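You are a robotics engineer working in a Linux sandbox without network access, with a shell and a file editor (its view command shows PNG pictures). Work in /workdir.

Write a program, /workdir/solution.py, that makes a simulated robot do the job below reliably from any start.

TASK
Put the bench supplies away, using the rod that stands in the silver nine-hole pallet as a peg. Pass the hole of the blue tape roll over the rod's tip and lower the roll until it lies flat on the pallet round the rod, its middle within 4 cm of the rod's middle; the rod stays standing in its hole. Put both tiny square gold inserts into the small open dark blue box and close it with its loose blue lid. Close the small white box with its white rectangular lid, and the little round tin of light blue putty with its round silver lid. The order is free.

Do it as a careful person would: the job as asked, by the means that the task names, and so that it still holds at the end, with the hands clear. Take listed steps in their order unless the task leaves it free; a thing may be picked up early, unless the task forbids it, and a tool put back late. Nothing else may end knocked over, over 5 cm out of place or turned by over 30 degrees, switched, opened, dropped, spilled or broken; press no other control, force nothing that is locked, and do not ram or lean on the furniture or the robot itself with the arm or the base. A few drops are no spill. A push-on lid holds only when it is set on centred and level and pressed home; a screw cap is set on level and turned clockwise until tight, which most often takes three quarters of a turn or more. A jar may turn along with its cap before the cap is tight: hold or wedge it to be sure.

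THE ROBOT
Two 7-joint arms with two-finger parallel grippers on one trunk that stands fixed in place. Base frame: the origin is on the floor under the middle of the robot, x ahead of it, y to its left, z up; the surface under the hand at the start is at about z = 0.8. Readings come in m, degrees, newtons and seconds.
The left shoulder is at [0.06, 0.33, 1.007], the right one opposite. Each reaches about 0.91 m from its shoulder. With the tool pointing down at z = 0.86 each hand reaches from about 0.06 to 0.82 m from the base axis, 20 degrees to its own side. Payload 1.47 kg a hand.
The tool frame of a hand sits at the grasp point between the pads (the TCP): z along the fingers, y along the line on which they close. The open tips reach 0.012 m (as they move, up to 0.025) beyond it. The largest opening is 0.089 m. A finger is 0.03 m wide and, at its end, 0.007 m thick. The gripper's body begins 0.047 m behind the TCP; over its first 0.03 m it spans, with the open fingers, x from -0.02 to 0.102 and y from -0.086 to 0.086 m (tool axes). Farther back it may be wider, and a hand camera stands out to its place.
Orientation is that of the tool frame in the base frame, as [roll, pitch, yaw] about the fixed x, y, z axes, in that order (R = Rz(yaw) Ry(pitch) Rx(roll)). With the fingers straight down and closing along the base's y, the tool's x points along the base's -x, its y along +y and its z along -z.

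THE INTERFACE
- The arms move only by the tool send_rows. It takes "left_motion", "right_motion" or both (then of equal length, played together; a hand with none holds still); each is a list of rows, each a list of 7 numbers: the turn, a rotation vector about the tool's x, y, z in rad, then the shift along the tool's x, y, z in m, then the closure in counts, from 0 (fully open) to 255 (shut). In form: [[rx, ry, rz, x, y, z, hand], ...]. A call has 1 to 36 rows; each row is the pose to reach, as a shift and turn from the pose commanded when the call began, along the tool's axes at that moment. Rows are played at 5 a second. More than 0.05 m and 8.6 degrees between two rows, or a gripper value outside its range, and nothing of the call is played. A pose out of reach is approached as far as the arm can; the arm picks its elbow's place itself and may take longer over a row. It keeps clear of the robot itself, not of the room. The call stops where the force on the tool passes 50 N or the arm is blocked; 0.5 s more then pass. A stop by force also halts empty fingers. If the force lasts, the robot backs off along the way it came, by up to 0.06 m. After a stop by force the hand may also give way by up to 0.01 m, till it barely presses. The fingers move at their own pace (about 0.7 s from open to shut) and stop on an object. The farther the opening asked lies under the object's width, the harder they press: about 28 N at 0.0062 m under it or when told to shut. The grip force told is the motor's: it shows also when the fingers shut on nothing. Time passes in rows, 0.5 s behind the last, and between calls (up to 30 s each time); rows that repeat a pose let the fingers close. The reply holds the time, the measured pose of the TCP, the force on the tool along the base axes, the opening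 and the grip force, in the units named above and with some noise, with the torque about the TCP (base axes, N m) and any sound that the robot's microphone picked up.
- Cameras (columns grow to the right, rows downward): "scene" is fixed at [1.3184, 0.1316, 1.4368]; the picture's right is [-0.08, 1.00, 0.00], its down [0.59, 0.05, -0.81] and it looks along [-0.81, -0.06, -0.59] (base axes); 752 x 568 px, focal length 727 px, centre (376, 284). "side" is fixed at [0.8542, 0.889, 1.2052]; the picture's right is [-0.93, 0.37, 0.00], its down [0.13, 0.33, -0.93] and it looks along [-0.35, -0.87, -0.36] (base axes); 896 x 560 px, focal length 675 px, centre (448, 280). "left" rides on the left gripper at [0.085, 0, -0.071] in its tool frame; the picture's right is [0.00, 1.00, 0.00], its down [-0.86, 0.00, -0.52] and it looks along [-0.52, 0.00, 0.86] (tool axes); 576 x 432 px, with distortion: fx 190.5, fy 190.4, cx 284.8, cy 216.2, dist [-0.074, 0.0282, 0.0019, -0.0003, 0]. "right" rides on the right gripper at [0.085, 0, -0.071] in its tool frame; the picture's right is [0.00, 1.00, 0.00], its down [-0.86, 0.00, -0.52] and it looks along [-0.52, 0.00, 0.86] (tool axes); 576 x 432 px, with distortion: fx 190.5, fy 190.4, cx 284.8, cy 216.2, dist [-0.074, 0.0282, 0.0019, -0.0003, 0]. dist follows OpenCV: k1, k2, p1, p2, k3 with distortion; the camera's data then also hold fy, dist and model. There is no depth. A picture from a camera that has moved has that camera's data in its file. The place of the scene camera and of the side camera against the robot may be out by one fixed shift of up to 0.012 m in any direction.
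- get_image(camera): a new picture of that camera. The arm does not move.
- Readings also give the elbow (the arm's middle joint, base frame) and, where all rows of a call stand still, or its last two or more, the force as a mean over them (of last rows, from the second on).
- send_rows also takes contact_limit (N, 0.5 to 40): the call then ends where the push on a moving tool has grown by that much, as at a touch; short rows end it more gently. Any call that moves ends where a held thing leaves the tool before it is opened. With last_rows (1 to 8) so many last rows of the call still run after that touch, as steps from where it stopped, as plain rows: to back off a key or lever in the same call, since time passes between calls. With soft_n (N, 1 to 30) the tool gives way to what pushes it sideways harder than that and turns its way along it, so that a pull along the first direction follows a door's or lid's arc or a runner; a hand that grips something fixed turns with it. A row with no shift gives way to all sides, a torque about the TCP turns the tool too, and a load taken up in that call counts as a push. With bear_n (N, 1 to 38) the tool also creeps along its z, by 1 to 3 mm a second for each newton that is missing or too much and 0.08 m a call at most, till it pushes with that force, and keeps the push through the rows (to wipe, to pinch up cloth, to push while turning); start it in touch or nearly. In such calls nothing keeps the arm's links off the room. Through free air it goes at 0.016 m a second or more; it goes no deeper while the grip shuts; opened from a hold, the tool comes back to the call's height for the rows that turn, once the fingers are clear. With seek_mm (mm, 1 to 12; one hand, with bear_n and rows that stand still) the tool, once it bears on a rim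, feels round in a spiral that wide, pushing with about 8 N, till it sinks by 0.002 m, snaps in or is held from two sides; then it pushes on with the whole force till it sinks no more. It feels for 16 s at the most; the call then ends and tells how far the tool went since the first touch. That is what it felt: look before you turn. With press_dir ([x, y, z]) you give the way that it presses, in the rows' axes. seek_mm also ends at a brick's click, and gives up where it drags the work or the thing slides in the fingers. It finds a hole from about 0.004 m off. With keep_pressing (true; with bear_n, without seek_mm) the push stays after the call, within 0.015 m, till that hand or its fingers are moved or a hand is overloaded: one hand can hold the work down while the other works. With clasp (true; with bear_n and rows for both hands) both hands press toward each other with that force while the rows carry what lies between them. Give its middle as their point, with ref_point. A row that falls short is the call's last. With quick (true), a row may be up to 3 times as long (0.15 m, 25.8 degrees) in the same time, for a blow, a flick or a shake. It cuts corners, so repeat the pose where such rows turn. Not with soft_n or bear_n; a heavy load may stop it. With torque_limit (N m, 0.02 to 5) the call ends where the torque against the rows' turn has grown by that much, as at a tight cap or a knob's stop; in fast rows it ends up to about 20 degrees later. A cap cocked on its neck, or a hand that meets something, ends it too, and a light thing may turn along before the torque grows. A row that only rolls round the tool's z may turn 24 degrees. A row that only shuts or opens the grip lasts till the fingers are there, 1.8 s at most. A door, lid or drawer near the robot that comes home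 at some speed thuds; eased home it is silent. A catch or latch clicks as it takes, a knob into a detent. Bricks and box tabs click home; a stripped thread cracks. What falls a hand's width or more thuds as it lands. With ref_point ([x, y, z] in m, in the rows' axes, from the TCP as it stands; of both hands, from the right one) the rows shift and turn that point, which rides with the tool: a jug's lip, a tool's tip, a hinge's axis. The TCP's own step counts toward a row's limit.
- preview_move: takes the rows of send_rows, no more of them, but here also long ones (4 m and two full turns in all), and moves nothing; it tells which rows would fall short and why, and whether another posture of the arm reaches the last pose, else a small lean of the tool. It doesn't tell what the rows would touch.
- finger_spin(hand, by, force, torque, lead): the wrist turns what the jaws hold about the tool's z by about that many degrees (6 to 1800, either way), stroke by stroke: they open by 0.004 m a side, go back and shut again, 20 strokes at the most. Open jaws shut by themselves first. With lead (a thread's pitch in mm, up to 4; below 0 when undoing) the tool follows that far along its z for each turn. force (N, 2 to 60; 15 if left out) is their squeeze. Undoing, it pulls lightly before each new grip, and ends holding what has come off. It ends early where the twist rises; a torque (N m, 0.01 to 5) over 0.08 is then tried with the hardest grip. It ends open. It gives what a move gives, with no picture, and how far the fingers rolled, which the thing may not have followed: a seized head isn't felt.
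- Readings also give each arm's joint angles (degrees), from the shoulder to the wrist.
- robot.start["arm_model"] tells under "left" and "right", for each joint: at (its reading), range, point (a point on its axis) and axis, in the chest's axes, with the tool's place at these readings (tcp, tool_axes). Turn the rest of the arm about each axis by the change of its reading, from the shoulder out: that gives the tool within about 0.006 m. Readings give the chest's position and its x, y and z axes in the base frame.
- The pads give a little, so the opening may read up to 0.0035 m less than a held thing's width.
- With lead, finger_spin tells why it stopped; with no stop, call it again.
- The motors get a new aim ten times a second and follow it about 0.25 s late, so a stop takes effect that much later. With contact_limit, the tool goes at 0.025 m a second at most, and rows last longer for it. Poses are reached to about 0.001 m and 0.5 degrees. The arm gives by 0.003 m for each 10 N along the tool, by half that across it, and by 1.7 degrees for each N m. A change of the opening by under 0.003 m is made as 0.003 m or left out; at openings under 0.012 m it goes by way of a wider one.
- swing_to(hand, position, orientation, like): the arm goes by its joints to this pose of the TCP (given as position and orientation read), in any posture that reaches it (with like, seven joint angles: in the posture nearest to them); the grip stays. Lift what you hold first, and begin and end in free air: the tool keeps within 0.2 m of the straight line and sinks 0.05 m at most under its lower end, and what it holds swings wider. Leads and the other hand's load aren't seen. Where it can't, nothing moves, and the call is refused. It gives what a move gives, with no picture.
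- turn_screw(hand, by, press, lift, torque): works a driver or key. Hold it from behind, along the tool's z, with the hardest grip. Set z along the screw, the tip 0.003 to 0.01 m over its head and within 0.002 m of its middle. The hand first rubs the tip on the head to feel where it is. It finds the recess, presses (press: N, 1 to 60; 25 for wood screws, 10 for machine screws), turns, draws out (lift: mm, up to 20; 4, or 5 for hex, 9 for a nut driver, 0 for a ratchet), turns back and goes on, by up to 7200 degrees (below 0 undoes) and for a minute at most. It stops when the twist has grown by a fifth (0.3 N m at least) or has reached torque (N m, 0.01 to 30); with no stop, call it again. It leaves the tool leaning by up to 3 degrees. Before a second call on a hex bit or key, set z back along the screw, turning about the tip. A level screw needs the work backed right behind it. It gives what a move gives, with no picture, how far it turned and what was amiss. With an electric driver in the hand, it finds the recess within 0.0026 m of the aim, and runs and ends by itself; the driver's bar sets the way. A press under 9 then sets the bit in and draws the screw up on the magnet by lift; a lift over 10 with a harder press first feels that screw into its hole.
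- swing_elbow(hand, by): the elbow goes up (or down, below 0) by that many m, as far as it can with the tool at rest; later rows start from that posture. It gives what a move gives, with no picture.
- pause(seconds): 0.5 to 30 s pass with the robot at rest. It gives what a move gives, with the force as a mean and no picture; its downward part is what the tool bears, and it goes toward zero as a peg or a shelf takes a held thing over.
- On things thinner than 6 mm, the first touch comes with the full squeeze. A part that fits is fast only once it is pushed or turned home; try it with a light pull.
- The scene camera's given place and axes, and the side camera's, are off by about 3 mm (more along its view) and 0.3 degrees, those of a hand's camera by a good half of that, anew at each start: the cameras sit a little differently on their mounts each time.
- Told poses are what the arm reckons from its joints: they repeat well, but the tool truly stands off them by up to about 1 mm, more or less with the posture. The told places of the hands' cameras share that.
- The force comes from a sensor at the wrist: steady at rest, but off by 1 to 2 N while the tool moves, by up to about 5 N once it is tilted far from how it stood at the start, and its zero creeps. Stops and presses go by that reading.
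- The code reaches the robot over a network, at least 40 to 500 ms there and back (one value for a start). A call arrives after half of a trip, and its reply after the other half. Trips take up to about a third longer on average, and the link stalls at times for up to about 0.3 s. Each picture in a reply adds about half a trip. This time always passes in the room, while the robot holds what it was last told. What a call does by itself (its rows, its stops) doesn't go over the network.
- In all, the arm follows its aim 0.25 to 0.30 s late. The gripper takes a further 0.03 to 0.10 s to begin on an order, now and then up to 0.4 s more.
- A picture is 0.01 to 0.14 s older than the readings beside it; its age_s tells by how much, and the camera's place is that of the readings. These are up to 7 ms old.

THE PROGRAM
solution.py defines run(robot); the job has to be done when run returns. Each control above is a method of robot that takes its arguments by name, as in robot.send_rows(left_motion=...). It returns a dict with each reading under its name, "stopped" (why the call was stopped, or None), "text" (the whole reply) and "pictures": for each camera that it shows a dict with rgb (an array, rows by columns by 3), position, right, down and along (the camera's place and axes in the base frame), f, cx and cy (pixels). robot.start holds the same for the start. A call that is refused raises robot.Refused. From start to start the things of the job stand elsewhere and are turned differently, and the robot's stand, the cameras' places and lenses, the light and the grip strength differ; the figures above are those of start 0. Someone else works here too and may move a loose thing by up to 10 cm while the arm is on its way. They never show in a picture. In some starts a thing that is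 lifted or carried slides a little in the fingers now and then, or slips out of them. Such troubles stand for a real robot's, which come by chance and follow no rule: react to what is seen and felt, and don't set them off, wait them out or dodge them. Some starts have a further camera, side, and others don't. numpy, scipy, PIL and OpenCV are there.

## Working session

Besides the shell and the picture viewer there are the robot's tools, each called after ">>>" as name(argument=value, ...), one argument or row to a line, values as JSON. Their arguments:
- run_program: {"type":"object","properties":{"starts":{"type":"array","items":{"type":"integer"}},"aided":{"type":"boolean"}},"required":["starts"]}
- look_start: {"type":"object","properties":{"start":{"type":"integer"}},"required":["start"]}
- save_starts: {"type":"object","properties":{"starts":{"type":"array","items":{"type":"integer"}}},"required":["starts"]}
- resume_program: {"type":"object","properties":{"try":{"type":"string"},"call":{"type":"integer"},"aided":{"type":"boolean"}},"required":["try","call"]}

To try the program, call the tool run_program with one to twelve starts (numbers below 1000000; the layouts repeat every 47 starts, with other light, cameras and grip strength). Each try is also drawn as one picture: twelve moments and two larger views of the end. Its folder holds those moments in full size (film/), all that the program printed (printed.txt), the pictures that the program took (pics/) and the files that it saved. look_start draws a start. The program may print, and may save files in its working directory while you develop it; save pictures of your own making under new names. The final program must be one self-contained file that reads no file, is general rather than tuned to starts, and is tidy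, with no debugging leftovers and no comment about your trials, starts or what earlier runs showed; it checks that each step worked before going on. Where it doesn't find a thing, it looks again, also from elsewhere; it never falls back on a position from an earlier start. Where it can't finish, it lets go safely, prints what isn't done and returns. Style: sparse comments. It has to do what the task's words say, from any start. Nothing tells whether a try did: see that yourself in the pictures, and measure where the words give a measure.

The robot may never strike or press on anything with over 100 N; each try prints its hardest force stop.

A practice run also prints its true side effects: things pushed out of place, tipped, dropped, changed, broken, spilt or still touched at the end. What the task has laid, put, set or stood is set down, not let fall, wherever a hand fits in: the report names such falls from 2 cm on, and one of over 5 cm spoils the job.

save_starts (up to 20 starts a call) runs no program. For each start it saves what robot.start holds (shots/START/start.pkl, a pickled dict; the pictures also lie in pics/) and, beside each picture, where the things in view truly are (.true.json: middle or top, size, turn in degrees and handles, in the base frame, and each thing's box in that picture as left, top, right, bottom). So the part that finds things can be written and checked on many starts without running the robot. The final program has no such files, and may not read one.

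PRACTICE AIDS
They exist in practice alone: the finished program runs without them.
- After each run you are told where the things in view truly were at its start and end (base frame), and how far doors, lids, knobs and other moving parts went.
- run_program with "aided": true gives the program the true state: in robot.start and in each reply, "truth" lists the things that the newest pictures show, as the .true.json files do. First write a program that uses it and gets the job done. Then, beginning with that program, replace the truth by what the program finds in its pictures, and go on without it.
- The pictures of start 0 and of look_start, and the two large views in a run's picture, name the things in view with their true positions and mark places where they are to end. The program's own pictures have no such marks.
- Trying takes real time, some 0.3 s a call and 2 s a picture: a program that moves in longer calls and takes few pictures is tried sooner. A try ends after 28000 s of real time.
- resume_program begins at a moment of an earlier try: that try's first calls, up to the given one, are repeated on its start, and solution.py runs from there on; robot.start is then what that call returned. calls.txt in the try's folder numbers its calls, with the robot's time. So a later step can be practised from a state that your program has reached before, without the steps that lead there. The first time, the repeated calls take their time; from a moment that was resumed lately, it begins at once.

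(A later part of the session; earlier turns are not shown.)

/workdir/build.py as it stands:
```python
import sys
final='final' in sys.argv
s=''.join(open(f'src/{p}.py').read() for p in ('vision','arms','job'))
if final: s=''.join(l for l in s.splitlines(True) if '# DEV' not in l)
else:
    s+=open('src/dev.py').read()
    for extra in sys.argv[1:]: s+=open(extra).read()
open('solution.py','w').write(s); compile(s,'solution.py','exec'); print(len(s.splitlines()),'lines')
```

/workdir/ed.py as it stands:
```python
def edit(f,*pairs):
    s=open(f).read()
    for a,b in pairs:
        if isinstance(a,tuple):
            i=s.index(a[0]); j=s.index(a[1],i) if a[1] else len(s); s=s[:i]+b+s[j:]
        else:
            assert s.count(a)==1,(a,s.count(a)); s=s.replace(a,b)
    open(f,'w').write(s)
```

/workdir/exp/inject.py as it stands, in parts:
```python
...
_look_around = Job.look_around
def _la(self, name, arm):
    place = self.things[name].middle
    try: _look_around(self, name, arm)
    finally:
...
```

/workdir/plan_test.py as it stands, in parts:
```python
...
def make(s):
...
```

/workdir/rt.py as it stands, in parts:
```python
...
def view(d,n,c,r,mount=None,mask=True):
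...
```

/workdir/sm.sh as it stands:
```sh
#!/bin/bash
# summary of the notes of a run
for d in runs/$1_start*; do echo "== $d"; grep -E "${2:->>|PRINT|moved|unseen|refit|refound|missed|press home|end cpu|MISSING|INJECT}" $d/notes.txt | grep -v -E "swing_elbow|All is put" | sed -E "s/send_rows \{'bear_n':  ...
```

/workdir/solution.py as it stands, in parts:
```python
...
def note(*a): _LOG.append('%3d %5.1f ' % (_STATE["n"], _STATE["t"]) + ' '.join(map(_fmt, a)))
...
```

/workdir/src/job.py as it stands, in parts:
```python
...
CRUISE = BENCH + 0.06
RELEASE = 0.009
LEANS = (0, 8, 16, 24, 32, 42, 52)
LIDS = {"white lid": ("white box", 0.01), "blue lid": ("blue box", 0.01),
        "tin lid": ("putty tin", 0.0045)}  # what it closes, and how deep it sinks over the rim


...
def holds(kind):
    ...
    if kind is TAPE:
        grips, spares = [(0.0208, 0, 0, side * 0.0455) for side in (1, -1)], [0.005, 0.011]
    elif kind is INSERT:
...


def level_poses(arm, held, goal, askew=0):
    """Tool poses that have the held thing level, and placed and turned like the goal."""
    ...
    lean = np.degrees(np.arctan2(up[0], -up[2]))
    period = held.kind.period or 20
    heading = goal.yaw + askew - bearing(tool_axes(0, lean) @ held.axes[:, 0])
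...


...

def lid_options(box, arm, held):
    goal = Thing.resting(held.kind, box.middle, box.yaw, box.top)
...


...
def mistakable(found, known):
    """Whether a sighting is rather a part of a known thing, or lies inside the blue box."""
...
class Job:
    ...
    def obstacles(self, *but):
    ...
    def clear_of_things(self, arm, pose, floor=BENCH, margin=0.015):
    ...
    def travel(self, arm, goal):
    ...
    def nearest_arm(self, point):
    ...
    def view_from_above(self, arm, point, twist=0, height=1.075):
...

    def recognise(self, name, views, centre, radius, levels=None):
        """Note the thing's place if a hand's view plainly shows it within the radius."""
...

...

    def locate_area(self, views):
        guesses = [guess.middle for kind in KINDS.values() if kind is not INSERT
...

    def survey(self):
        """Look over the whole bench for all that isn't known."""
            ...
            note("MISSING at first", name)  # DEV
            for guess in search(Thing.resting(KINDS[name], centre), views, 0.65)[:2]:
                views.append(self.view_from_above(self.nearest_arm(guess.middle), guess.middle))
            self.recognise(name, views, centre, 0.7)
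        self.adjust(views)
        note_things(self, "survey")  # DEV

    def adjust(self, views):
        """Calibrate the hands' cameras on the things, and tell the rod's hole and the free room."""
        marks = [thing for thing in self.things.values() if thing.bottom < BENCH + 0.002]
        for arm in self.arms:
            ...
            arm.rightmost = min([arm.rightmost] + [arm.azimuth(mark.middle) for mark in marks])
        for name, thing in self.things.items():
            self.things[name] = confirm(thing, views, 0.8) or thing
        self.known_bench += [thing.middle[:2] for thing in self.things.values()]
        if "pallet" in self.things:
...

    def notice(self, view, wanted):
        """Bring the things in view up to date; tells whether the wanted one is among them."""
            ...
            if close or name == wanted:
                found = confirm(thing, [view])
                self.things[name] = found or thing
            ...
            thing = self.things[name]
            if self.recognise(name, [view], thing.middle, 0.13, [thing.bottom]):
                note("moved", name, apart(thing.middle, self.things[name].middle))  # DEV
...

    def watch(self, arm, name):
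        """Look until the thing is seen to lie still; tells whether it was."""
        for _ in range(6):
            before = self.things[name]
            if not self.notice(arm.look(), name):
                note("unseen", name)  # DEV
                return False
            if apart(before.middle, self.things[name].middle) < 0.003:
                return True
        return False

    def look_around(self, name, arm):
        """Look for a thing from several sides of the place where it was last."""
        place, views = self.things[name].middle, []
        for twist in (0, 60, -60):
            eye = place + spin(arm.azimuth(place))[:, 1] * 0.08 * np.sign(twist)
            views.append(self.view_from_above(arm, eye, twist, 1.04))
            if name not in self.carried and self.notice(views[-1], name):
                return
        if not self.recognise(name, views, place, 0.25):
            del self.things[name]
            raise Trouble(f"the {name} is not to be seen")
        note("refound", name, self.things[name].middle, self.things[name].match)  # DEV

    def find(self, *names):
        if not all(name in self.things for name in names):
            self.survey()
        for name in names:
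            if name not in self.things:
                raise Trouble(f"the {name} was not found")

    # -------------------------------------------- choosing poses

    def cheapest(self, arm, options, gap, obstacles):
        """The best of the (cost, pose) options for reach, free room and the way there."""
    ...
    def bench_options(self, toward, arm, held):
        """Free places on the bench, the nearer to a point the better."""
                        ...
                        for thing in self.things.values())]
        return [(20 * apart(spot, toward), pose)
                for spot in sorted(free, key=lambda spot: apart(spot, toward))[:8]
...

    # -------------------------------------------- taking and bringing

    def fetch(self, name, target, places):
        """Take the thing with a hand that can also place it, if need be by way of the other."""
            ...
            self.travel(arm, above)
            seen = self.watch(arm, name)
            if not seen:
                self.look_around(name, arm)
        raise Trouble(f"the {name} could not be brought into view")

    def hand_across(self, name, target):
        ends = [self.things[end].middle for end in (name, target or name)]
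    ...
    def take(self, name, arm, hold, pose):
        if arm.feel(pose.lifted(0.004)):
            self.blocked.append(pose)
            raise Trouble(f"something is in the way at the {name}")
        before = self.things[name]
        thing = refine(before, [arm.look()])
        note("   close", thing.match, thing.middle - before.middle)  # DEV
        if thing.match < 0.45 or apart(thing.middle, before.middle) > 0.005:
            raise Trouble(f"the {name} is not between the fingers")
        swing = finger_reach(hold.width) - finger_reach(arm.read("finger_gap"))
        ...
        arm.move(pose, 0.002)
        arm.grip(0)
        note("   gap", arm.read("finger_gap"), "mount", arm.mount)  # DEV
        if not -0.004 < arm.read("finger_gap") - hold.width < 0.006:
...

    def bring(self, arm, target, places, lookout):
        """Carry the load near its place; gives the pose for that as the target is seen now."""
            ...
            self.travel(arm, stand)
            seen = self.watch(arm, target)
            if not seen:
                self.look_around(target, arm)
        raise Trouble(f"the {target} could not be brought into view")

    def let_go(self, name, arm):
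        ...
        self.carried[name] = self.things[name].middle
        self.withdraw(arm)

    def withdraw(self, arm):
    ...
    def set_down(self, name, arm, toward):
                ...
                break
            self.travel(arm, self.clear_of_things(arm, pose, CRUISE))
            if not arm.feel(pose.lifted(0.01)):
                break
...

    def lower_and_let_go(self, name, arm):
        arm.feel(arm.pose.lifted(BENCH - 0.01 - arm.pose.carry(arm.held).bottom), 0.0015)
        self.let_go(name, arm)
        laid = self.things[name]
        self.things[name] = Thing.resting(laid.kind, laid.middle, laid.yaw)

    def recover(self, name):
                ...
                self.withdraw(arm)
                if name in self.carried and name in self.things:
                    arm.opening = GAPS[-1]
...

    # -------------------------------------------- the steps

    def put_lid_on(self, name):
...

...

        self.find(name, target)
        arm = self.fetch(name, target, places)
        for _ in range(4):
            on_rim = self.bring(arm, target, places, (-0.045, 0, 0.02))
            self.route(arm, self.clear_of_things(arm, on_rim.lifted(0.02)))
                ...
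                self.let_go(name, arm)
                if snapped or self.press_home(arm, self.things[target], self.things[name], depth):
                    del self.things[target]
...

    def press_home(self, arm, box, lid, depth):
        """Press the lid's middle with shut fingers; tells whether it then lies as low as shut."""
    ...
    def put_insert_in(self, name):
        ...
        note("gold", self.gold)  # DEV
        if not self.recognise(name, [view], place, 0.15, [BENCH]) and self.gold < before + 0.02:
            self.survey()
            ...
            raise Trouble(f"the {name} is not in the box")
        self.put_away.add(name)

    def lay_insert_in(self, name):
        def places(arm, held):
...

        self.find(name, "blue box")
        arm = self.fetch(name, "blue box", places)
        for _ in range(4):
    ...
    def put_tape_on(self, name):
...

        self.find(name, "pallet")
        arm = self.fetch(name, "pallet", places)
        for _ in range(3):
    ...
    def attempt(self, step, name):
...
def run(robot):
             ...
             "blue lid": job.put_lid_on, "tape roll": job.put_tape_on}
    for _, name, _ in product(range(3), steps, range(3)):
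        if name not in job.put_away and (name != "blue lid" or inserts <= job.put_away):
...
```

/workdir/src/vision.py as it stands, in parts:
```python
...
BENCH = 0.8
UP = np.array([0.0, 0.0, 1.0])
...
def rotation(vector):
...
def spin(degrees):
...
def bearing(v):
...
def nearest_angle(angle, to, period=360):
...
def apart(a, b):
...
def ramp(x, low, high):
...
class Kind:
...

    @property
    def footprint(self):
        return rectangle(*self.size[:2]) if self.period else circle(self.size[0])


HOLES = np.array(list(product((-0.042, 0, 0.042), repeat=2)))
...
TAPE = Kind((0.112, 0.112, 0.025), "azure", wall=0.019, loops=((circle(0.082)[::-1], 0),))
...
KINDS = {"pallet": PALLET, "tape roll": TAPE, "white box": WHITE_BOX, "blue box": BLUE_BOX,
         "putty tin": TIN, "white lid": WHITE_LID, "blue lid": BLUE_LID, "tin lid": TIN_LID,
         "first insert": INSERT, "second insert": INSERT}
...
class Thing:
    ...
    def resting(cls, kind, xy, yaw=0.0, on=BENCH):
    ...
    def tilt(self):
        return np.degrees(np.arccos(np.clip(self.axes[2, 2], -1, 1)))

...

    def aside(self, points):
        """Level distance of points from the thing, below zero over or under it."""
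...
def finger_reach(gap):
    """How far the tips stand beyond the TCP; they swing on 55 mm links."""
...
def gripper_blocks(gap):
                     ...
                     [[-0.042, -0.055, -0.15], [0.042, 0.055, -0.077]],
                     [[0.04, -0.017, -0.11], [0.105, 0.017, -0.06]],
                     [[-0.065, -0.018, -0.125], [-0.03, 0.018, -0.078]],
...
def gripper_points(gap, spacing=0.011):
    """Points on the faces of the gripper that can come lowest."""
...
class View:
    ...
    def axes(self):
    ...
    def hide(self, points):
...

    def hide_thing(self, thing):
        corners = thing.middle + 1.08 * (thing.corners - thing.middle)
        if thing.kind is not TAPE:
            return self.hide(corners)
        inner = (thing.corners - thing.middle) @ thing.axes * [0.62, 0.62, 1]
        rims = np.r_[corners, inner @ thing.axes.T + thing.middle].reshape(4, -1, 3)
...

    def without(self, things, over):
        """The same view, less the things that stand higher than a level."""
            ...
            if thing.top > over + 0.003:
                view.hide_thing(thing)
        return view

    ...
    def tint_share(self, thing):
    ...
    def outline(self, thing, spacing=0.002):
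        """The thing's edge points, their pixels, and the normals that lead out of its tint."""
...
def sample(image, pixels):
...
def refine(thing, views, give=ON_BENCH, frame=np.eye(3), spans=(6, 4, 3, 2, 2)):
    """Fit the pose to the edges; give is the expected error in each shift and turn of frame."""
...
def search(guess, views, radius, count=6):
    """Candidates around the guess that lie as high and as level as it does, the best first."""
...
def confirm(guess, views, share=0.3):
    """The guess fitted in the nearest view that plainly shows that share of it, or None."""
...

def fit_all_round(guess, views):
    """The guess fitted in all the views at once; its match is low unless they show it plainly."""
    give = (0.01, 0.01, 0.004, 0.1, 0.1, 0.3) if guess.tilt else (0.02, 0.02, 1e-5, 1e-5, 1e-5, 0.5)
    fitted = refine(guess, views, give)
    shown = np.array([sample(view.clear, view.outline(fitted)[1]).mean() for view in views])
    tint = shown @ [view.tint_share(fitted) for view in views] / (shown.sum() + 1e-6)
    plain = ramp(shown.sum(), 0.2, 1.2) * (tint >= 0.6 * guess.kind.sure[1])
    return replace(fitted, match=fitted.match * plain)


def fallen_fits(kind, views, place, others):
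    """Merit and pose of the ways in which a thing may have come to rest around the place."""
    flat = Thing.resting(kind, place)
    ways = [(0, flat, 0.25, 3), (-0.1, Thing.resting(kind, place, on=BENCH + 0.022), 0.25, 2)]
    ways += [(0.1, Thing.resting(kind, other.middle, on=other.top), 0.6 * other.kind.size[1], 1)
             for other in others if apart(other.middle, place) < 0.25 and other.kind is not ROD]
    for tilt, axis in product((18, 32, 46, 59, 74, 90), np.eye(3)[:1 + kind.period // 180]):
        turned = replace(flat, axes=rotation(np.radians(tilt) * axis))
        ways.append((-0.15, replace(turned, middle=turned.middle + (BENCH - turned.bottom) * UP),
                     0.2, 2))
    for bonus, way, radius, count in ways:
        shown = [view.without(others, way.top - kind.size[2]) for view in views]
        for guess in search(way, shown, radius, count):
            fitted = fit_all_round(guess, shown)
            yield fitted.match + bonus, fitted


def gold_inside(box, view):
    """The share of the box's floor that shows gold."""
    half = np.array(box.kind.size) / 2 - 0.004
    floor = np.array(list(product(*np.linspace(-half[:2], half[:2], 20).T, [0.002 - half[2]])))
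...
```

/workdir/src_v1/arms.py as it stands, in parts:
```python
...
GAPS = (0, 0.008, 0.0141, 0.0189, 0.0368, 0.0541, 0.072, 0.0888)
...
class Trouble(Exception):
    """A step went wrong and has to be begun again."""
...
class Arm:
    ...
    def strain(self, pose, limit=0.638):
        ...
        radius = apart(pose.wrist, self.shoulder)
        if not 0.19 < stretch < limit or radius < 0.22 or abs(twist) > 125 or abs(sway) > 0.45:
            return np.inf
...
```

```bash
cd /workdir && python3 - <<'E'
from ed import edit
edit('src/vision.py',
('return np.degrees(np.arccos(np.clip(self.axes[2, 2], -1, 1)))','return round(np.degrees(np.arccos(np.clip(self.axes[2, 2], -1, 1))))'),
('''    def hide_thing(self, thing):
        corners = thing.middle + 1.08 * (thing.corners - thing.middle)
        if thing.kind is not TAPE:
            return self.hide(corners)
''','''    def hide_thing(self, thing, down_to=np.inf):
        corners = thing.middle + 1.08 * (thing.corners - thing.middle)
        if thing.kind is not TAPE:
            self.hide(np.r_[corners, np.minimum(corners, [np.inf, np.inf, down_to])])
            return
'''),
('                view.hide_thing(thing)\n','                view.hide_thing(thing, BENCH)\n'),
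(('def fit_all_round','def gold_inside'),'''def fit_all_round(guess, views):
    """The guess fitted in all the views at once; its match is low unless they show it plainly."""
    fitted = refine(guess, views, (0.02, 0.02, 1e-5, 1e-5, 1e-5, 0.5) if guess.flat_on_bench
                    else (0.01, 0.01, 0.004, 0.1, 0.1, 0.3))
    shown = np.array([sample(view.clear, view.outline(fitted)[1]).mean() for view in views])
    tint = shown @ [view.tint_share(fitted) for view in views] / (shown.sum() + 1e-6)
    plain = ramp(shown.sum(), 0.2, 1.2) * (tint >= 0.6 * guess.kind.sure[1])
    return replace(fitted, match=fitted.match * plain)


def fallen_fits(kind, views, place, others):
    """Merit and pose of each way in which a thing may have come to rest around the place."""
    flat = Thing.resting(kind, place)
    ways = [(0, flat, 0.25, 3), (-0.25, Thing.resting(kind, place, on=BENCH + 0.022), 0.2, 2)]
    ways += [(0, Thing.resting(kind, other.middle, on=other.top), 0.6 * other.kind.size[1], 1)
             for other in others if apart(other.middle, place) < 0.25 and other.kind.size[0] > 0.02]
    for tilt, axis in product((18, 32, 46, 59, 74, 90), np.eye(3)[:1 + kind.period // 180]):
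        turned = replace(flat, axes=rotation(np.radians(tilt) * axis))
        leaning = replace(turned, middle=turned.middle + (BENCH - turned.bottom) * UP)
        ways.append((-0.25, leaning, 0.2, 2))
    views = [view.without([other for other in others if other.kind is kind]) for view in views]
    for bonus, way, radius, count in ways:
        shown = [view.without(others, way.top - kind.size[2]) for view in views]
        for guess in search(way, shown, radius, count):
            fitted = fit_all_round(guess, shown)
            if fitted.match > max(kind.sure[0], 0.45 - bonus):
                yield fitted.match + bonus, fitted


'''),
('def without(self, things, over):','def without(self, things, over=BENCH):'),
('''    def aside(self, points):''','''    @property
    def flat_on_bench(self):
        return self.tilt == 0 and abs(self.bottom - BENCH) < 0.002

    def aside(self, points):'''))
edit('src/arms.py',
(' or abs(twist) > 125 or abs(sway) > 0.45:',' or abs(twist) > 125:'))
edit('src/job.py',
(('def level_poses(','    period = held'),'''def levelling_lean(held):
    return np.degrees(np.arctan2(held.axes[0, 2], -held.axes[2, 2]))


def level_poses(arm, held, goal, askew=0):
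    """Tool poses that have the held thing level, and placed and turned like the goal."""
    lean = levelling_lean(held)
'''),
('''def lid_options(''','''def tilted_options(thing, arm, turn, width):
    """Grips along a nearly level line of the thing, the cheaper the better they can level it."""
    across, along, _ = (thing.axes @ spin(turn)).T
    heading = nearest_angle(bearing(across) + 90, arm.azimuth(thing.middle))
    if thing.kind is TAPE:
        spots = [(0, side * TAPE_GRIP * across) for side in (1, -1)]
    else:
        spots = [(abs(k) / 2, 0.008 * k * along) for k in ((0, 1, -1) if thing.kind.period else (0,))]
    for (cost, spot), lean in product(spots, (*range(-36, 50, 12), LEAN_LIMITS[1])):
        pad = np.array([-0.01 * np.sin(np.radians(lean)), 0, finger_reach(width) - 0.008])
        pose = Pose.bringing(pad, thing.middle + spot, heading, lean)
        under = thing.bottom + 0.001 - pose.to_room(gripper_points(width))[:, 2].min()
        needed = abs(levelling_lean(pose.take(thing)))
        cost += (across[2] / 0.1) ** 2 + (lean / 50) ** 2 + (needed / 25) ** 2
        yield cost, pose.lifted(max(under, 0))


def touch_options(lid, arm):
    tip, top = np.array([-0.015, 0, finger_reach(0)]), np.r_[lid.middle[:2], lid.top]
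    return [((lean / 30) ** 2, Pose.bringing(tip, top, arm.azimuth(top) + twist, lean))
            for lean, twist in product((20, 32, 45), range(-90, 91, 30))]


def lid_options('''),
('''LEANS = (0, 8, 16, 24, 32, 42, 52)
''','''LEANS = (0, 8, 16, 24, 32, 42, 52)
LEAN_LIMITS = (-54, 58)
TAPE_WALL, TAPE_GRIP = 0.0208, 0.0455  # as the flat pads take it, and how far from the middle
'''),
('[(0.0208, 0, 0, side * 0.0455) for side in (1, -1)], [0.005, 0.011]','[(TAPE_WALL, 0, 0, side * TAPE_GRIP) for side in (1, -1)], [0.005, 0.011]'),
(('    def recognise(self','    def locate_area'),'''    def distinct(self, name, sighting):
        return not any(mistakable(sighting, thing) for thing in self.obstacles(name))

    def candidates(self, name, views, centre, radius, on=BENCH):
        views = [view.without(self.obstacles(name), on) for view in views]
        return search(Thing.resting(KINDS[name], centre, on=on), views, radius)

    def recognise(self, name, views, centre, radius, on=BENCH):
        """Note the thing's place if a hand's view plainly shows it within the radius."""
        for guess in self.candidates(name, views, centre, radius, on):
            found = confirm(guess, views, 0.8)
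            if found and self.distinct(name, found):
                self.things[name] = found
                return True
        return False

'''),
(('''            for guess in search(Thing.resting(KINDS[name], centre), views, 0.65)[:2]:''','        self.adjust(views)'),'''            for guess in self.candidates(name, views, centre, 0.65)[:2]:
                if self.look_around(name, self.nearest_arm(guess.middle), guess.middle):
                    break
'''),
('''        for name, thing in self.things.items():
            self.things[name] = confirm(thing, views, 0.8) or thing
''','''        for name, thing in self.things.items():
            self.things[name] = confirm(thing, views, 0.8) or thing
'''),
('if thing.bottom < BENCH + 0.002]','if thing.flat_on_bench]'),
('found = confirm(thing, [view])','found = confirm(thing, [view.without(self.obstacles(name), thing.top)])'),
('thing.middle, 0.13, [thing.bottom])','thing.middle, 0.13, thing.bottom)'),
(('    def watch(self','    def find(self'),'''    def watch(self, arm, name):
        """Look until the thing lies still; tells whether it was seen so without moving the hand."""
        for _ in range(6):
            before = self.things[name]
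            if not self.notice(arm.look(), name):
                note("unseen", name)  # DEV
                self.find_again(name, arm)
                break
            if apart(before.middle, self.things[name].middle) < 0.003:
                return True
        return False

    def look_around(self, name, arm, place):
        """Look for a thing from several sides of a place; tells whether it was found."""
        views = []
        for ahead, beside, twist in ((0, 0, 0), (0.04, 0.07, 50), (-0.08, 0, 0), (0.04, -0.07, -50)):
            eye = place + spin(arm.azimuth(place)) @ (ahead, beside, 0)
            views.append(self.view_from_above(arm, eye, twist, 1.04))
            self.notice(views[-1])
            if name not in self.carried and self.recognise(name, views, place, 0.2):
                return True
        if name in self.carried:
            fits = [fit for fit in fallen_fits(KINDS[name], views, place, self.obstacles())
                    if self.distinct(name, fit[1])]
            if fits:
                self.things[name] = max(fits, key=lambda fit: fit[0])[1]
                note("refound", name, self.things[name].middle, self.things[name].tilt, self.things[name].match)  # DEV
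        return name in self.things

    def find_again(self, name, arm):
        if not self.look_around(name, arm, self.things.pop(name).middle):
            raise Trouble(f"the {name} is not to be seen")

'''),
('def notice(self, view, wanted):','def notice(self, view, wanted=None):'),
(('        return [(20 * apart(spot, toward), pose)','    # -------------------------------------------- taking'),'''        lean, body = np.clip(levelling_lean(held), *LEAN_LIMITS), gripper_points(0.04, 0.025)
        for spot in sorted(free, key=lambda spot: apart(spot, toward))[:16]:
            for twist in range(-90, 91, 45):
                pose = Pose.bringing(held.middle, spot, arm.azimuth(spot) + twist, lean)
                lowest = pose.to_room(np.r_[body, held.corners])[:, 2].min()
                yield 20 * apart(spot, toward), pose.lifted(BENCH - lowest)

'''),
('''    def fetch(self, name, target, places):''','''    def pick_up(self, name, target, places):
        self.find(name, target)
        if name in self.carried:
            self.put_right(name)
        return self.fetch(name, target, places)

    def fetch(self, name, target, places):'''),
('''            seen = self.watch(arm, name)
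            if not seen:
                self.look_around(name, arm)
''','''            seen = self.watch(arm, name)
'''),
('''            seen = self.watch(arm, target)
            if not seen:
                self.look_around(target, arm)
''','''            seen = self.watch(arm, target)
'''),
('thing = refine(before, [arm.look()])','thing = refine(before, [arm.look().without(self.obstacles(name), before.top)])'),
('''            raise Trouble(f"the {name} is not between''','''            self.blocked.append(pose)
            raise Trouble(f"the {name} is not between'''),
(('''        arm.grip(0)
        note("   gap"''','    def bring('),'''        self.close_on(name, arm, pose, hold.width)
        arm.held = replace(hold.held, middle=np.r_[arm.held.middle[0], hold.held.middle[1:]])

    def close_on(self, name, arm, pose, width):
        arm.grip(0)
        note("   gap", arm.read("finger_gap"), "mount", arm.mount)  # DEV
        if not -0.004 < arm.read("finger_gap") - width < 0.006:
            self.blocked.append(pose)
            raise Trouble(f"the fingers did not get the {name}")
        arm.held = arm.pose.take(self.things.pop(name))

'''),
(('    def lower_and_let_go','        self.let_go(name, arm)\n        laid'),'''    def lower_and_let_go(self, name, arm):
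        body = arm.body()
        housing = arm.pose.to_room(body[body[:, 2] < -0.05])[:, 2].min()
        room = min(arm.pose.carry(arm.held).bottom + 0.01, housing - 0.003) - BENCH
        arm.feel(arm.pose.lifted(-room), 0.0015)
'''),
(('''                if name in self.carried and name in self.things:''','    # -------------------------------------------- the steps'),'''
    # -------------------------------------------- things that have fallen

    def put_right(self, name):
        """See to it that the thing lies flat on the bench, and the right way up."""
        for _ in range(4):
            arm = self.nearest_arm(self.things[name].middle)
            arm.opening = GAPS[-1]
            self.find_again(name, arm)
            thing = self.things[name]
            if thing.flat_on_bench:
                if name not in LIDS or not self.hollow_side_up(name):
                    return
                self.things[name] = replace(thing, axes=thing.axes * [1, -1, -1])
            self.set_down(name, self.take_tilted(name), thing.middle)
        raise Trouble(f"the {name} does not come to lie flat")

    def hollow_side_up(self, name):
        arm, height = self.touch_top(name)
        self.withdraw(arm)
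        return height < -0.0033

    def touch_top(self, name):
        """Set shut fingers on a lid's middle; gives the arm and how far over its top they stop."""
        lid = self.things[name]
        around = [thing for thing in self.obstacles() if apart(thing.middle, lid.middle) > 0.01]
        (_, pose), arm = min(((self.cheapest(arm, touch_options(lid, arm), 0, around), arm)
                              for arm in self.arms), key=lambda choice: choice[0][0])
        if not pose:
            raise Trouble(f"no finger gets at the {name}")
        self.travel(arm, self.clear_of_things(arm, pose.lifted(0.02)))
        arm.grip(0)
        if not arm.feel(pose.lifted(0.005)):
            arm.feel(pose.lifted(-0.006), 0.001)
        note("touch top", name, pose.lean, arm.pose.position[2] - pose.position[2])  # DEV
        return arm, arm.pose.position[2] - pose.position[2]

    def take_tilted(self, name):
        thing, choices = self.things[name], []
        for arm, turn in product(self.arms, range(0, 360, 90 if thing.kind.period else 10)):
            width = TAPE_WALL if thing.kind is TAPE else thing.kind.size[turn // 90 % 2]
            options = tilted_options(thing, arm, turn, width)
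            choices.append((*self.cheapest(arm, options, width + 0.014, self.obstacles(name)),
                            arm, width))
        _, pose, arm, width = min(choices, key=lambda choice: choice[0])
        if not pose:
            raise Trouble(f"no hand gets at the {name}")
        note("grasp tilted", name, arm.name, pose.numbers, width, thing.tilt, levelling_lean(pose.take(thing)))  # DEV
        arm.opening = width + 0.014
        back = pose.shifted(-0.04 * pose.axes[:, 2])
        self.travel(arm, self.clear_of_things(arm, back))
        if arm.feel(back) or arm.feel(pose, 0.003) and not arm.pose.near(pose, 0.004, 3):
            self.blocked.append(pose)
            raise Trouble(f"something is in the way at the {name}")
        self.close_on(name, arm, pose, width)
        arm.move(self.clear_of_things(arm, pose, CRUISE, 0.6 * thing.kind.size[0]), 0.02)
        return arm

'''),
('''        self.find(name, target)
        arm = self.fetch(name, target, places)
        for _ in range(4):
            on_rim''','''        arm = self.pick_up(name, target, places)
        for _ in range(4):
            on_rim'''),
('self.press_home(arm, self.things[target], self.things[name], depth)','self.press_home(name, self.things[target], depth)'),
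(('    def press_home(','        self.withdraw(arm)\n        return home'),'''    def press_home(self, name, box, depth):
        """Press the lid's middle with shut fingers; tells whether it then lies as low as shut."""
        lid = self.things[name]
        self.things[name] = Thing.resting(lid.kind, lid.middle, lid.yaw, box.top - depth)
        arm, height = self.touch_top(name)
        home = -0.004 < height < 0.8 * depth and (arm.press(28) or height < 0.002)
        note("press home", height, home)  # DEV
'''),
('''        self.find(name, "blue box")
        arm = self.fetch(name, "blue box", places)''','''        arm = self.pick_up(name, "blue box", places)'''),
('''        self.find(name, "pallet")
        arm = self.fetch(name, "pallet", places)''','''        arm = self.pick_up(name, "pallet", places)'''),
(('        if not self.recognise(name, [view], place, 0.15, [BENCH])','        self.put_away.add(name)\n\n    def lay'),'''        more = self.gold > before + 0.02
        if not self.recognise(name, [view], place, 0.15) and not more:
            self.survey()
        if name in self.things or not more and apart(self.carried[name], place) > 0.06:
            raise Trouble(f"the {name} is not in the box")
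'''),
('''            self.look_around(name, arm)
        tape = self.things[name]
        if (abs(tape.bottom - self.things["pallet"].top) > 0.005
''','''            self.find_again(name, arm)
        tape = self.things[name]
        if (abs(tape.bottom - self.things["pallet"].top) > 0.005 or tape.tilt > 4
'''),
('product(range(3), steps, range(3))','product(range(3), steps, range(4))'))
edit('exp/inject.py',('def _la(self, name, arm):\n    place = self.things[name].middle\n    try: _look_around(self, name, arm)','def _la(self, name, arm, place):\n    try: return _look_around(self, name, arm, place)'))
E
python3 build.py; python3 -m pyflakes solution.py 2>/dev/null | head; cat plan_test.py
```

```text
1553 lines
from rt import *
from lay import layout
import time
def make(s):
    T=layout(s); j=Job(Fake(s)); M={'tape':'tape roll','tin':'putty tin'}
    for a in j.arms: a.readings[a.name+'_position']=a.rest.position
    for n,ts in T.items():
        for i,t in enumerate(ts):
            m=('first insert','second insert')[i] if n=='insert' else M.get(n,n)
            if m in KINDS: j.things[m]=Thing.resting(KINDS[m],t['centre'],t['yaw'])
    p=j.things['pallet']; j.things['pallet']=replace(p,middle=p.middle+p.axes@[0,0.005,0]); j.rod_offset=p.axes[:,:2]@HOLES[0]
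    for a in j.arms: a.rightmost=min(0,*(a.azimuth(t.middle) for t in j.things.values()))
    return j
def plans(j):
    P=lambda f,*t:(lambda a,h:f(*[j.things[x] for x in t],*([j.rods[0]] if f is tape_options else []),a,h))
    return [(n,LIDS[n][0],P(lid_options,LIDS[n][0])) for n in LIDS]+[(n,'blue box',P(insert_options,'blue box')) for n in('first insert','second insert')]+[('tape roll','pallet',P(tape_options,'pallet'))]
if __name__=='__main__':
  for s in range(31):
    j=make(s); o=[]; t0=time.time()
    for n,t,pl in plans(j):
        if n not in j.things or t not in j.things: o.append('?'); continue
        g=j.choose_grasp(n,t,pl)
        if not g: o.append('NONE '+n); continue
        a,h,p=g; c,q=j.cheapest(a,pl(a,h.held),h.width+RELEASE,j.obstacles(n,t))
        r=min(clearance(p.to_room(gripper_points(round(h.opening,3))),j.obstacles(n)),clearance(q.to_room(gripper_points(round(h.width+RELEASE,3))),j.obstacles(n,t)))
        o.append('%s%d/%d'%(a.name[0],p.lean+.5,q.lean+.5)+(' r%d'%(r*1000) if r<0.012 else '')+(' az%d,%d/%d h%d'%(a.azimuth(p.wrist),a.azimuth(q.wrist),a.rightmost,q.heading) if min(a.azimuth(p.wrist),a.azimuth(q.wrist))<a.rightmost+5 else ''))
    print(s,'%.0fs'%(time.time()-t0),*o,sep=' | ')
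```

```bash
cd /workdir && cat > exp/flip.py <<'E'

def _run(robot):
    job = Job(robot); _INJ["left"] = 0
    job.survey()
    def flip(name):
        t = job.things[name]; arm = job.nearest_arm(t.middle)
        job.notice(job.view_from_above(arm, t.middle), name); t = job.things[name]
        job.things[name] = replace(t, axes=t.axes * [1, -1, -1])
        job.set_down(name, job.take_tilted(name), t.middle)
    for name in ("white lid", "tin lid", "blue lid"):
        job.attempt(flip, name)
        for _ in range(3):
            if name not in job.put_away: job.attempt(job.put_lid_on, name)
    print(job.put_away)
E
python3 - <<'E'
from ed import edit
edit('src/job.py',('''            self.travel(arm, self.clear_of_things(arm, pose, CRUISE))
''','''            note("set down", name, pose.numbers, pose.heading - arm.azimuth(pose.position))  # DEV
            self.travel(arm, self.clear_of_things(arm, pose, CRUISE))
'''))
E
python3 build.py && cat > /tmp/t.py <<'E'
from plan_test import *
for s in (0,5,9,12,16,19,22,27,10):
    j=make(s); j.known_bench=[t.middle[:2] for t in j.things.values()]; o=[]; t0=time.time()
    for name in LIDS:
        t=j.things[name]; thing=replace(t,axes=t.axes*[1,-1,-1]); ch=[]
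        for arm,turn in product(j.arms,range(0,360,90 if thing.kind.period else 10)):
            w=thing.kind.size[turn//90%2]
            ch.append((*j.cheapest(arm,tilted_options(thing,arm,turn,w),w+0.014,j.obstacles(name)),arm,w))
        c,p,a,w=min(ch,key=lambda x:x[0])
        if not p: o.append('NONE'); continue
        del j.things[name]
        c2,q=j.cheapest(a,j.bench_options(t.middle,a,p.take(thing)),w+RELEASE,j.obstacles())
        j.things[name]=t
        o.append('%s %.0f L%d tw%d w%d'%(a.name[0],c,p.lean,p.heading-a.azimuth(p.position),w*1000)+(' > %.0f L%d tw%d d%.0f drop%.0f'%(c2,q.lean,q.heading-a.azimuth(q.position),100*apart(q.position,t.middle),1000*(q.carry(p.take(thing)).bottom-BENCH)) if q else ' > NONE'))
    print(s,'%.0fs'%(time.time()-t0),*o,sep=' | ')
E
python3 - < /tmp/t.py
```

```text
1554 lines
0 | 1s | l 28 L58 tw17 w57 > 6 L-54 tw-43 d6 drop40 | l 32 L58 tw-91 w35 > 4 L-54 tw42 d6 drop23 | r 26 L58 tw-4 w46 > 8 L-54 tw87 d3 drop28Traceback (most recent call last):
  File "<stdin>", line 5, in <module>
KeyError: 'tin lid'
```

```bash
cd /workdir && python3 - <<'E'
from ed import edit
edit('src/job.py',
(('def tilted_options(','def touch_options'),'''def tilted_options(thing, arm, turn, width):
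    """Grips along a nearly level line of the thing, the cheaper the better they can level it."""
    across, along, _ = (thing.axes @ spin(turn)).T
    heading = nearest_angle(bearing(across) + 90, arm.azimuth(thing.middle))
    if thing.kind is TAPE:
        spots = [(0, side * TAPE_GRIP * across) for side in (1, -1)]
    else:
        length = sum(thing.kind.size[:2]) - width if thing.kind.period else 0
        spots = [(20 * share ** 2, share * length * along) for share in np.linspace(-0.3, 0.3, 5)]
    for (cost, spot), lean in product(spots, (*range(-36, 50, 12), MOST_LEAN)):
        pad = np.array([-0.01 * np.sin(np.radians(lean)), 0, finger_reach(width) - 0.008])
        pose = Pose.bringing(pad, thing.middle + spot, heading, lean)
        held = pose.take(thing)
        cost += (across[2] / 0.1) ** 2 + (lean / 50) ** 2 + (levelling_lean(held) / 25) ** 2
        if thing.tilt > 120:
            cost += 500 * (0.08 - held.top)
        lowest = pose.to_room(gripper_points(width))[:, 2].min()
        yield cost, pose.lifted(max(thing.bottom + 0.001 - lowest, 0))


def laying_lean(held):
    """The lean that has the load level, or else just tilted enough to tip over to level."""
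    tipping = np.degrees(np.arctan2(held.kind.size[1] / 2, 0.7 * held.kind.size[2]))
    needed = levelling_lean(held)
    return np.clip(needed, np.clip(needed + tipping - 4, -54, -36), MOST_LEAN)


'''),
('LEAN_LIMITS = (-54, 58)','MOST_LEAN = 58'),
('np.clip(levelling_lean(held), *LEAN_LIMITS)','laying_lean(held)'))
edit('src/vision.py',('[0.105, 0.017, -0.06]','[0.103, 0.017, -0.06]'))
E
sed -i 's/for name in LIDS:/for name in [n for n in LIDS if n in j.things]:/' /tmp/t.py; python3 build.py && python3 - < /tmp/t.py;  python3 build.py exp/inject.py exp/flip.py
```

```text
1564 lines
0 | 2s | l 49 L48 tw-75 w35 > 4 L-54 tw-42 d6 drop0 | l 47 L58 tw-93 w35 > 5 L-54 tw42 d7 drop7 | r 47 L58 tw-4 w46 > 7 L-47 tw87 d3 drop9
5 | 0s | r 45 L58 tw35 w35 > 10 L-52 tw-87 d20 drop0 | l 47 L58 tw-94 w35 > 3 L-54 tw0 d8 drop7
9 | 2s | r 45 L58 tw29 w35 > 10 L-52 tw-87 d14 drop0 | l 47 L58 tw-102 w35 > 1 L-54 tw0 d8 drop7 | r 51 L58 tw-35 w46 > 8 L-47 tw87 d3 drop9
12 | 2s | r 43 L58 tw38 w35 > 8 L-52 tw-87 d9 drop0 | l 47 L58 tw-85 w35 > 4 L-54 tw-42 d9 drop7 | r 48 L58 tw-4 w46 > 6 L-47 tw-87 d6 drop9
16 | 2s | r 43 L58 tw37 w35 > 9 L-52 tw-87 d7 drop0 | l 47 L58 tw-88 w35 > 1 L-54 tw0 d8 drop7 | r 48 L58 tw4 w46 > 6 L-47 tw-87 d6 drop9
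19 | 2s | r 42 L58 tw40 w35 > 8 L-52 tw-87 d6 drop0 | l 47 L58 tw-80 w35 > 2 L-54 tw0 d8 drop7 | l 48 L58 tw-6 w46 > 4 L-47 tw0 d20 drop9
22 | 2s | r 43 L58 tw37 w35 > 8 L-52 tw-87 d9 drop0 | l 47 L58 tw-89 w35 > 4 L-54 tw0 d8 drop7 | r 48 L58 tw4 w46 > 6 L-47 tw-87 d6 drop9
27 | 2s | l 49 L48 tw-78 w35 > 4 L-54 tw-42 d6 drop0 | l 47 L58 tw-99 w35 > 4 L-54 tw42 d6 drop7 | r 48 L58 tw-10 w46 > 8 L-47 tw-87 d6 drop9
10 | 2s | l 51 L58 tw11 w57 > NONE | r 46 L48 tw23 w35 > 5 L-54 tw42 d2 drop5 | l 51 L58 tw1 w46 > NONE
1611 lines
```

>>> run_program(
  starts=[12,19],
  aided=true,
)

```text
start 12: the program ran to its end; ended at 688 s after 334 calls; force stops 0; side effects: none; picture: runs/016_start12/film.png
truly, at the start (base frame, m): masking tape middle [0.66, 0.053, 0.812], turned -33.0 degrees; aluminium rod pallet middle [0.743, -0.311, 0.833], turned -121.0 degrees; square carbide insert middle [0.722, 0.151, 0.802], turned -63.0 degrees; insert box middle [0.598, 0.174, 0.823], turned -173.0 degrees; square carbide insert middle [0.683, 0.333, 0.802], turned -40.0 degrees; label box middle [0.594, 0.348, 0.822], turned 56.0 degrees; putty tin middle [0.571, -0.17, 0.806], turned 170.0 degrees; putty tin lid middle [0.42, 0.017, 0.803], turned 180.0 degrees; insert box lid middle [0.42, 0.277, 0.806], turned 180.0 degrees; label box lid middle [0.42, 0.147, 0.806], turned 180.0 degrees; felt oiling block middle [0.44, 0.45, 0.812], turned -165.0 degrees; carbide rod blank middle [0.726, -0.257, 0.894], turned -121.0 degrees
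truly, at the end (base frame, m): masking tape middle [0.66, 0.053, 0.812], turned -33.0 degrees; aluminium rod pallet middle [0.743, -0.311, 0.833], turned -121.0 degrees; square carbide insert middle [0.722, 0.151, 0.802], turned -63.0 degrees; insert box middle [0.599, 0.173, 0.823], turned -173.0 degrees; square carbide insert middle [0.683, 0.333, 0.802], turned -40.0 degrees; label box middle [0.594, 0.35, 0.822], turned 54.0 degrees; putty tin middle [0.573, -0.17, 0.806], turned 169.0 degrees; insert box lid middle [0.599, 0.173, 0.843], turned -173.0 degrees; label box lid middle [0.594, 0.35, 0.84], turned 55.0 degrees; steel setting block middle [0.832, 0.016, 0.811], turned 180.0 degrees; ruby tipped master pin middle [0.43, -0.43, 0.852], turned 180.0 degrees; felt oiling block middle [0.44, 0.45, 0.812], turned -165.0 degrees; master pin stand middle [0.43, -0.43, 0.82], turned 180.0 degrees; machine hatch door middle [0.44, -0.596, 1.366], slid to 0.0 (shut 0.0, open 0.37); putty tin lid middle [0.573, -0.17, 0.81], turned -85.0 degrees; bench brush middle [0.667, 0.547, 0.822], turned -160.0 degrees
truly, parts that move: machine hatch door slides from 0 (shut) to 370 (open) mm: 0 at the start, 0 to 0 on the way, 0 at the end; measuring spindle turns from 0 (shut) to 360 (open) degrees: 0 at the start, 0 to 0 on the way, 0 at the end; station power selector turns from 0 (shut) to 60 (open) degrees: 60 at the start, 60 to 60 on the way, 60 at the end
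blue lid: it slipped from the fingers
{'putty tin', 'blue lid', 'white lid', 'tin lid', 'blue box', 'white box'}

start 19: the program ran to its end; ended at 1088 s after 533 calls; force stops 0; side effects: none; picture: runs/016_start19/film.png
truly, at the start (base frame, m): masking tape middle [0.668, -0.013, 0.812], turned 93.0 degrees; aluminium rod pallet middle [0.591, -0.234, 0.833], turned -61.0 degrees; square carbide insert middle [0.749, 0.133, 0.802], turned 113.0 degrees; insert box middle [0.659, 0.314, 0.823], turned -58.0 degrees; square carbide insert middle [0.714, 0.275, 0.802], turned -114.0 degrees; label box middle [0.561, 0.083, 0.822], turned -129.0 degrees; putty tin middle [0.534, -0.049, 0.806], turned 164.0 degrees; carbide rod blank middle [0.536, -0.221, 0.894], turned -61.0 degrees; putty tin lid middle [0.42, -0.014, 0.803], turned 180.0 degrees; insert box lid middle [0.42, 0.246, 0.806], turned 180.0 degrees; felt oiling block middle [0.44, 0.45, 0.812], turned -165.0 degrees; label box lid middle [0.42, 0.116, 0.806], turned 180.0 degrees; rubber stamp middle [0.45, 0.6, 0.839], turned -100.0 degrees
truly, at the end (base frame, m): masking tape middle [0.668, -0.013, 0.812], turned 93.0 degrees; aluminium rod pallet middle [0.591, -0.234, 0.833], turned -61.0 degrees; square carbide insert middle [0.749, 0.133, 0.802], turned 113.0 degrees; insert box middle [0.659, 0.314, 0.823], turned -58.0 degrees; square carbide insert middle [0.714, 0.275, 0.802], turned -114.0 degrees; label box middle [0.562, 0.083, 0.822], turned -129.0 degrees; putty tin middle [0.535, -0.047, 0.806], turned 168.0 degrees; insert box lid middle [0.416, 0.213, 0.806], turned -107.0 degrees; label box lid middle [0.562, 0.083, 0.84], turned 51.0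 degrees; felt oiling block middle [0.44, 0.45, 0.812], turned -165.0 degrees; putty tin lid middle [0.535, -0.047, 0.81], turned 82.0 degrees; rubber stamp middle [0.45, 0.6, 0.839], turned -100.0 degrees; bench brush middle [0.667, 0.547, 0.822], turned -160.0 degrees
truly, parts that move: machine hatch door slides from 0 (shut) to 370 (open) mm: 0 at the start, 0 to 0 on the way, 0 at the end; measuring spindle turns from 0 (shut) to 360 (open) degrees: 0 at the start, 0 to 0 on the way, 0 at the end
blue lid: the right arm did not get there
blue lid: the right arm did not get there
blue lid: the right arm did not get there
{'white lid', 'putty tin', 'tin lid', 'white box'}
```

```bash
cd /workdir && ./sm.sh 016 '>>|PRINT|moved|unseen|refound|missed|press home|end cpu|MISSING|INJECT|touch top|tilted|set down|DONE'
```

```text
== runs/016_start12
43 grasp tilted white lid right [.4202 .1207 .8275 89.9 58.0] .0350 180 -122.0
51 set down white lid [.4817 .0874 .8462 -42.5 -52.6] -87.2
57 DONE white lid
71 refound white lid [.4806 .0901 .8060] 0 .9473
71 INJECT truth white lid [.4800 .0900 .8060] tilt 180 err .0006
75 touch top white lid 20 -.0055
76 grasp tilted white lid left [.4613 .1082 .8275 -43.1 58.0] .0350 180 -122.0
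81 set down white lid [.4679 .1594 .8469 -22.8 -52.3] -.0888
100 refound white lid [.4644 .1607 .8060] 0 .8906
100 INJECT truth white lid [.4640 .1600 .8060] tilt 0 err .0008
104 touch top white lid 20 .0004
122 >> seek d bears a {'the left went': [-0.0009, 0.0021, -0.0092]}
125 DONE white lid
128 grasp tilted tin lid right [.4138 .0117 .8262 40.0 58.0] .0460 180 -122.0
135 set down tin lid [.4611 .0414 .8345 85.9 -47.0] 43.1
140 DONE tin lid
154 refound tin lid [.4652 .0460 .8032] 0 .7201
154 INJECT truth tin lid [.4650 .0450 .8030] tilt 180 err .0011
161 touch top tin lid 20 -.0045
162 grasp tilted tin lid right [.4588 .0407 .8269 40.0 58.0] .0460 180 -122.0
167 set down tin lid [.4823 .0273 .8345 -47.1 -47.0] -87.4
186 refound tin lid [.4440 .0716 .8032] 0 .7190
186 INJECT truth tin lid [.4440 .0710 .8030] tilt 180 err .0006
190 touch top tin lid 20 -.0045
191 grasp tilted tin lid right [.4386 .0651 .8269 50.0 58.0] .0460 180 -122.0
199 set down tin lid [.4624 .0544 .8341 -43.7 -46.8] -87.4
218 refound tin lid [.4225 .0927 .8032] 0 .7048
218 INJECT truth tin lid [.4220 .0920 .8030] tilt 180 err .0009
222 touch top tin lid 20 -.0049
223 grasp tilted tin lid right [.4171 .0862 .8269 50.0 58.0] .0460 180 -122.0
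231 set down tin lid [.4802 .0757 .8341 -43.6 -46.8] -87.6
251 refound tin lid [.4785 .0769 .8032] 0 .7925
251 INJECT truth tin lid [.4780 .0760 .8030] tilt 0 err .0010
255 touch top tin lid 20 .0004
276 >> seek d bears a {'the right went': [0.0007, 0.0004, -0.0043]}
279 DONE tin lid
284 grasp tilted blue lid right [.4202 .2524 .8270 89.8 58.0] .0350 180 -122.0
292 set down blue lid [.4822 .0981 .8481 -41.8 -54.0] -87.2
293 >> send_rows {} ight hand): the held thing left the tool {}
293 PRINT blue lid: it slipped from the fingers
308 refound blue lid [.4053 .1525 .8060] 0 .9317
308 INJECT truth blue lid [.4050 .1520 .8060] tilt 0 err .0006
312 touch top blue lid 20 .0003
334 DONE blue lid
334 PRINT {'putty tin', 'blue lid', 'white lid', 'tin lid', 'blue box', 'white box'}
334 end cpu 56.8 elbow -.3331
== runs/016_start19
43 grasp tilted white lid right [.4201 .0898 .8275 90.0 58.0] .0350 180 -122.0
51 set down white lid [.4815 .0964 .8463 -41.9 -52.7] -87.2
57 DONE white lid
71 refound white lid [.4796 .1001 .8060] 0 .9285
71 INJECT truth white lid [.4790 .1000 .8060] tilt 180 err .0007
75 touch top white lid 20 -.0060
76 grasp tilted white lid left [.4596 .1174 .8275 -40.7 58.0] .0350 180 -122.0
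81 set down white lid [.4649 .0855 .8461 -31.2 -52.7] -.0664
99 refound white lid [.4612 .0883 .8060] 0 .9233
99 INJECT truth white lid [.4610 .0880 .8060] tilt 0 err .0004
103 touch top white lid 20 -0
125 DONE white lid
130 grasp tilted tin lid left [.4126 -.0090 .8261 -40.0 58.0] .0460 180 -122.0
137 set down tin lid [.4641 .0412 .8343 -78.5 -46.9] -43.0
142 DONE tin lid
155 refound tin lid [.4656 .0464 .8032] 0 .6683
155 INJECT truth tin lid [.4650 .0460 .8030] tilt 180 err .0008
162 touch top tin lid 20 -.0050
163 grasp tilted tin lid right [.4592 .0410 .8269 40.0 58.0] .0460 180 -122.0
168 set down tin lid [.4689 -.0080 .8337 81.2 -46.6] 42.9
185 refound tin lid [.4590 -.0601 .8032] 0 .7202
185 INJECT truth tin lid [.4600 -.0600 .8030] tilt 180 err .0010
189 touch top tin lid 20 -.0049
190 grasp tilted tin lid left [.4526 -.0547 .8269 -40.0 58.0] .0460 180 -122.0
198 set down tin lid [.4636 .0355 .8341 -79.1 -46.8] -43.0
216 refound tin lid [.4542 .0870 .8032] 0 .6897
216 INJECT truth tin lid [.4540 .0870 .8030] tilt 180 err .0003
220 touch top tin lid 20 -.0047
221 grasp tilted tin lid right [.4488 .0806 .8269 50.0 58.0] .0460 180 -122.0
229 set down tin lid [.4559 .0327 .8343 85.5 -46.9] 43.0
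248 refound tin lid [.4511 .0278 .8032] 0 .8105
248 INJECT truth tin lid [.4510 .0280 .8030] tilt 0 err .0003
255 touch top tin lid 20 -.0001
259 moved white lid .0111
273 >> seek d bears a {'the right went': [-0.0009, 0.0009, -0.0011]}
276 DONE tin lid
281 grasp tilted blue lid right [.4201 .2216 .8268 89.9 58.0] .0350 180 -122.0
289 set down blue lid [.4396 .1066 .8481 136.1 -54.0] 87.1
294 DONE blue lid
308 refound blue lid [.4421 .1060 .8060] 0 .9817
308 INJECT truth blue lid [.4420 .1060 .8060] tilt 180 err .0001
312 touch top blue lid 20 -.0056
313 grasp tilted blue lid right [.4293 .0930 .8265 45.6 58.0] .0510 180 -122.0
321 set down blue lid [.4613 .0885 .8481 -41.2 -54.0] -87.4
341 refound blue lid [.4141 .1305 .8060] 0 .9958
341 INJECT truth blue lid [.4140 .1300 .8060] tilt 180 err .0005
345 touch top blue lid 20 -.0058
346 grasp tilted blue lid right [.3980 .1118 .8275 49.3 58.0] .0350 180 -122.0
354 set down blue lid [.4324 .1103 .8481 136.9 -54.0] 87.1
374 refound blue lid [.4806 .0646 .8060] 0 .9382
374 INJECT truth blue lid [.4800 .0640 .8060] tilt 180 err .0009
378 touch top blue lid 20 -.0059
379 grasp tilted blue lid left [.4626 .0815 .8275 -43.2 58.0] .0350 180 -122.0
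384 set down blue lid [.4682 .1752 .8481 -20.9 -54.0] -.1329
403 refound blue lid [.4047 .1996 .8060] 0 .9396
403 INJECT truth blue lid [.4050 .1990 .8060] tilt 180 err .0006
407 touch top blue lid 20 -.0058
408 grasp tilted blue lid right [.3983 .1825 .8265 69.5 58.0] .0510 180 -122.0
416 set down blue lid [.4647 .1032 .8481 -40.6 -54.0] -87.5
418 >> send_rows {}  {'right hand out of reach, approached as far as the arm can': 'row 3 (row 3: joint 1 at its end (1 is at the shoulder); short by 
418 PRINT blue lid: the right arm did not get there
418 set down blue lid [.4602 .0825 .8481 -41.6 -54.0] -87.4
420 >> send_rows {}  {'right hand out of reach, approached as far as the arm can': 'row 2 (row 2: joint 1 at its end (1 is at the shoulder); short by 
420 set down blue lid [.4602 .0825 .8481 -41.6 -54.0] -87.4
422 >> send_rows {}  {'right hand out of reach, approached as far as the arm can': 'row 2 (row 2: joint 1 at its end (1 is at the shoulder); short by 
423 >> send_rows {}  {'right hand out of reach, approached as far as the arm can': 'row 11 (row 11: joint 1 at its end (1 is at the shoulder); short b
424 >> send_rows {}  {'right hand out of reach, approached as far as the arm can': 'row 1 (row 1: joint 1 at its end (1 is at the shoulder); short by 
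442 refound blue lid [.4115 .2018 .8175] 90 .9194
442 INJECT truth blue lid [.4110 .2010 .8170] tilt 90 err .0011
442 grasp tilted blue lid left [.4135 .2050 .8326 57.9 -36.0] .0510 90 53.9
448 set down blue lid [.5173 .1661 .8271 -19.6 53.6] .0918
450 >> send_rows {}  {'left hand out of reach, approached as far as the arm can': 'row 1 (row 1: joint 5, 7 at its end (1 is at the shoulder); short b
469 refound blue lid [.5310 .1600 .8060] 0 .8697
469 INJECT truth blue lid [.5310 .1600 .8060] tilt 180 err 0
473 touch top blue lid 20 -.0051
474 grasp tilted blue lid left [.5381 .1836 .8275 -106.6 58.0] .0350 180 -122.0
479 set down blue lid [.4790 .1912 .8481 -18.4 -54.0] -.0676
499 refound blue lid [.4160 .2128 .8060] 0 .9307
499 INJECT truth blue lid [.4160 .2130 .8060] tilt 180 err .0002
503 touch top blue lid 20 -.0053
504 grasp tilted blue lid right [.3924 .2201 .8275 -17.1 58.0] .0350 180 -122.0
508 >> send_rows {}  {'right hand out of reach, approached as far as the arm can': 'row 7 (row 7: the arm would meet the other arm; short by 0.023 m a
508 PRINT blue lid: the right arm did not get there
523 refound blue lid [.4165 .2130 .8060] 0 .9004
523 INJECT truth blue lid [.4160 .2130 .8060] tilt 180 err .0005
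527 touch top blue lid 20 -.0063
528 grasp tilted blue lid right [.3929 .2202 .8275 -17.1 58.0] .0350 180 -122.0
532 >> send_rows {}  {'right hand out of reach, approached as far as the arm can': 'row 7 (row 7: the arm would meet the other arm; short by 0.022 m a
532 PRINT blue lid: the right arm did not get there
533 PRINT {'white lid', 'putty tin', 'tin lid', 'white box'}
533 end cpu 87.5 elbow -.3949
```

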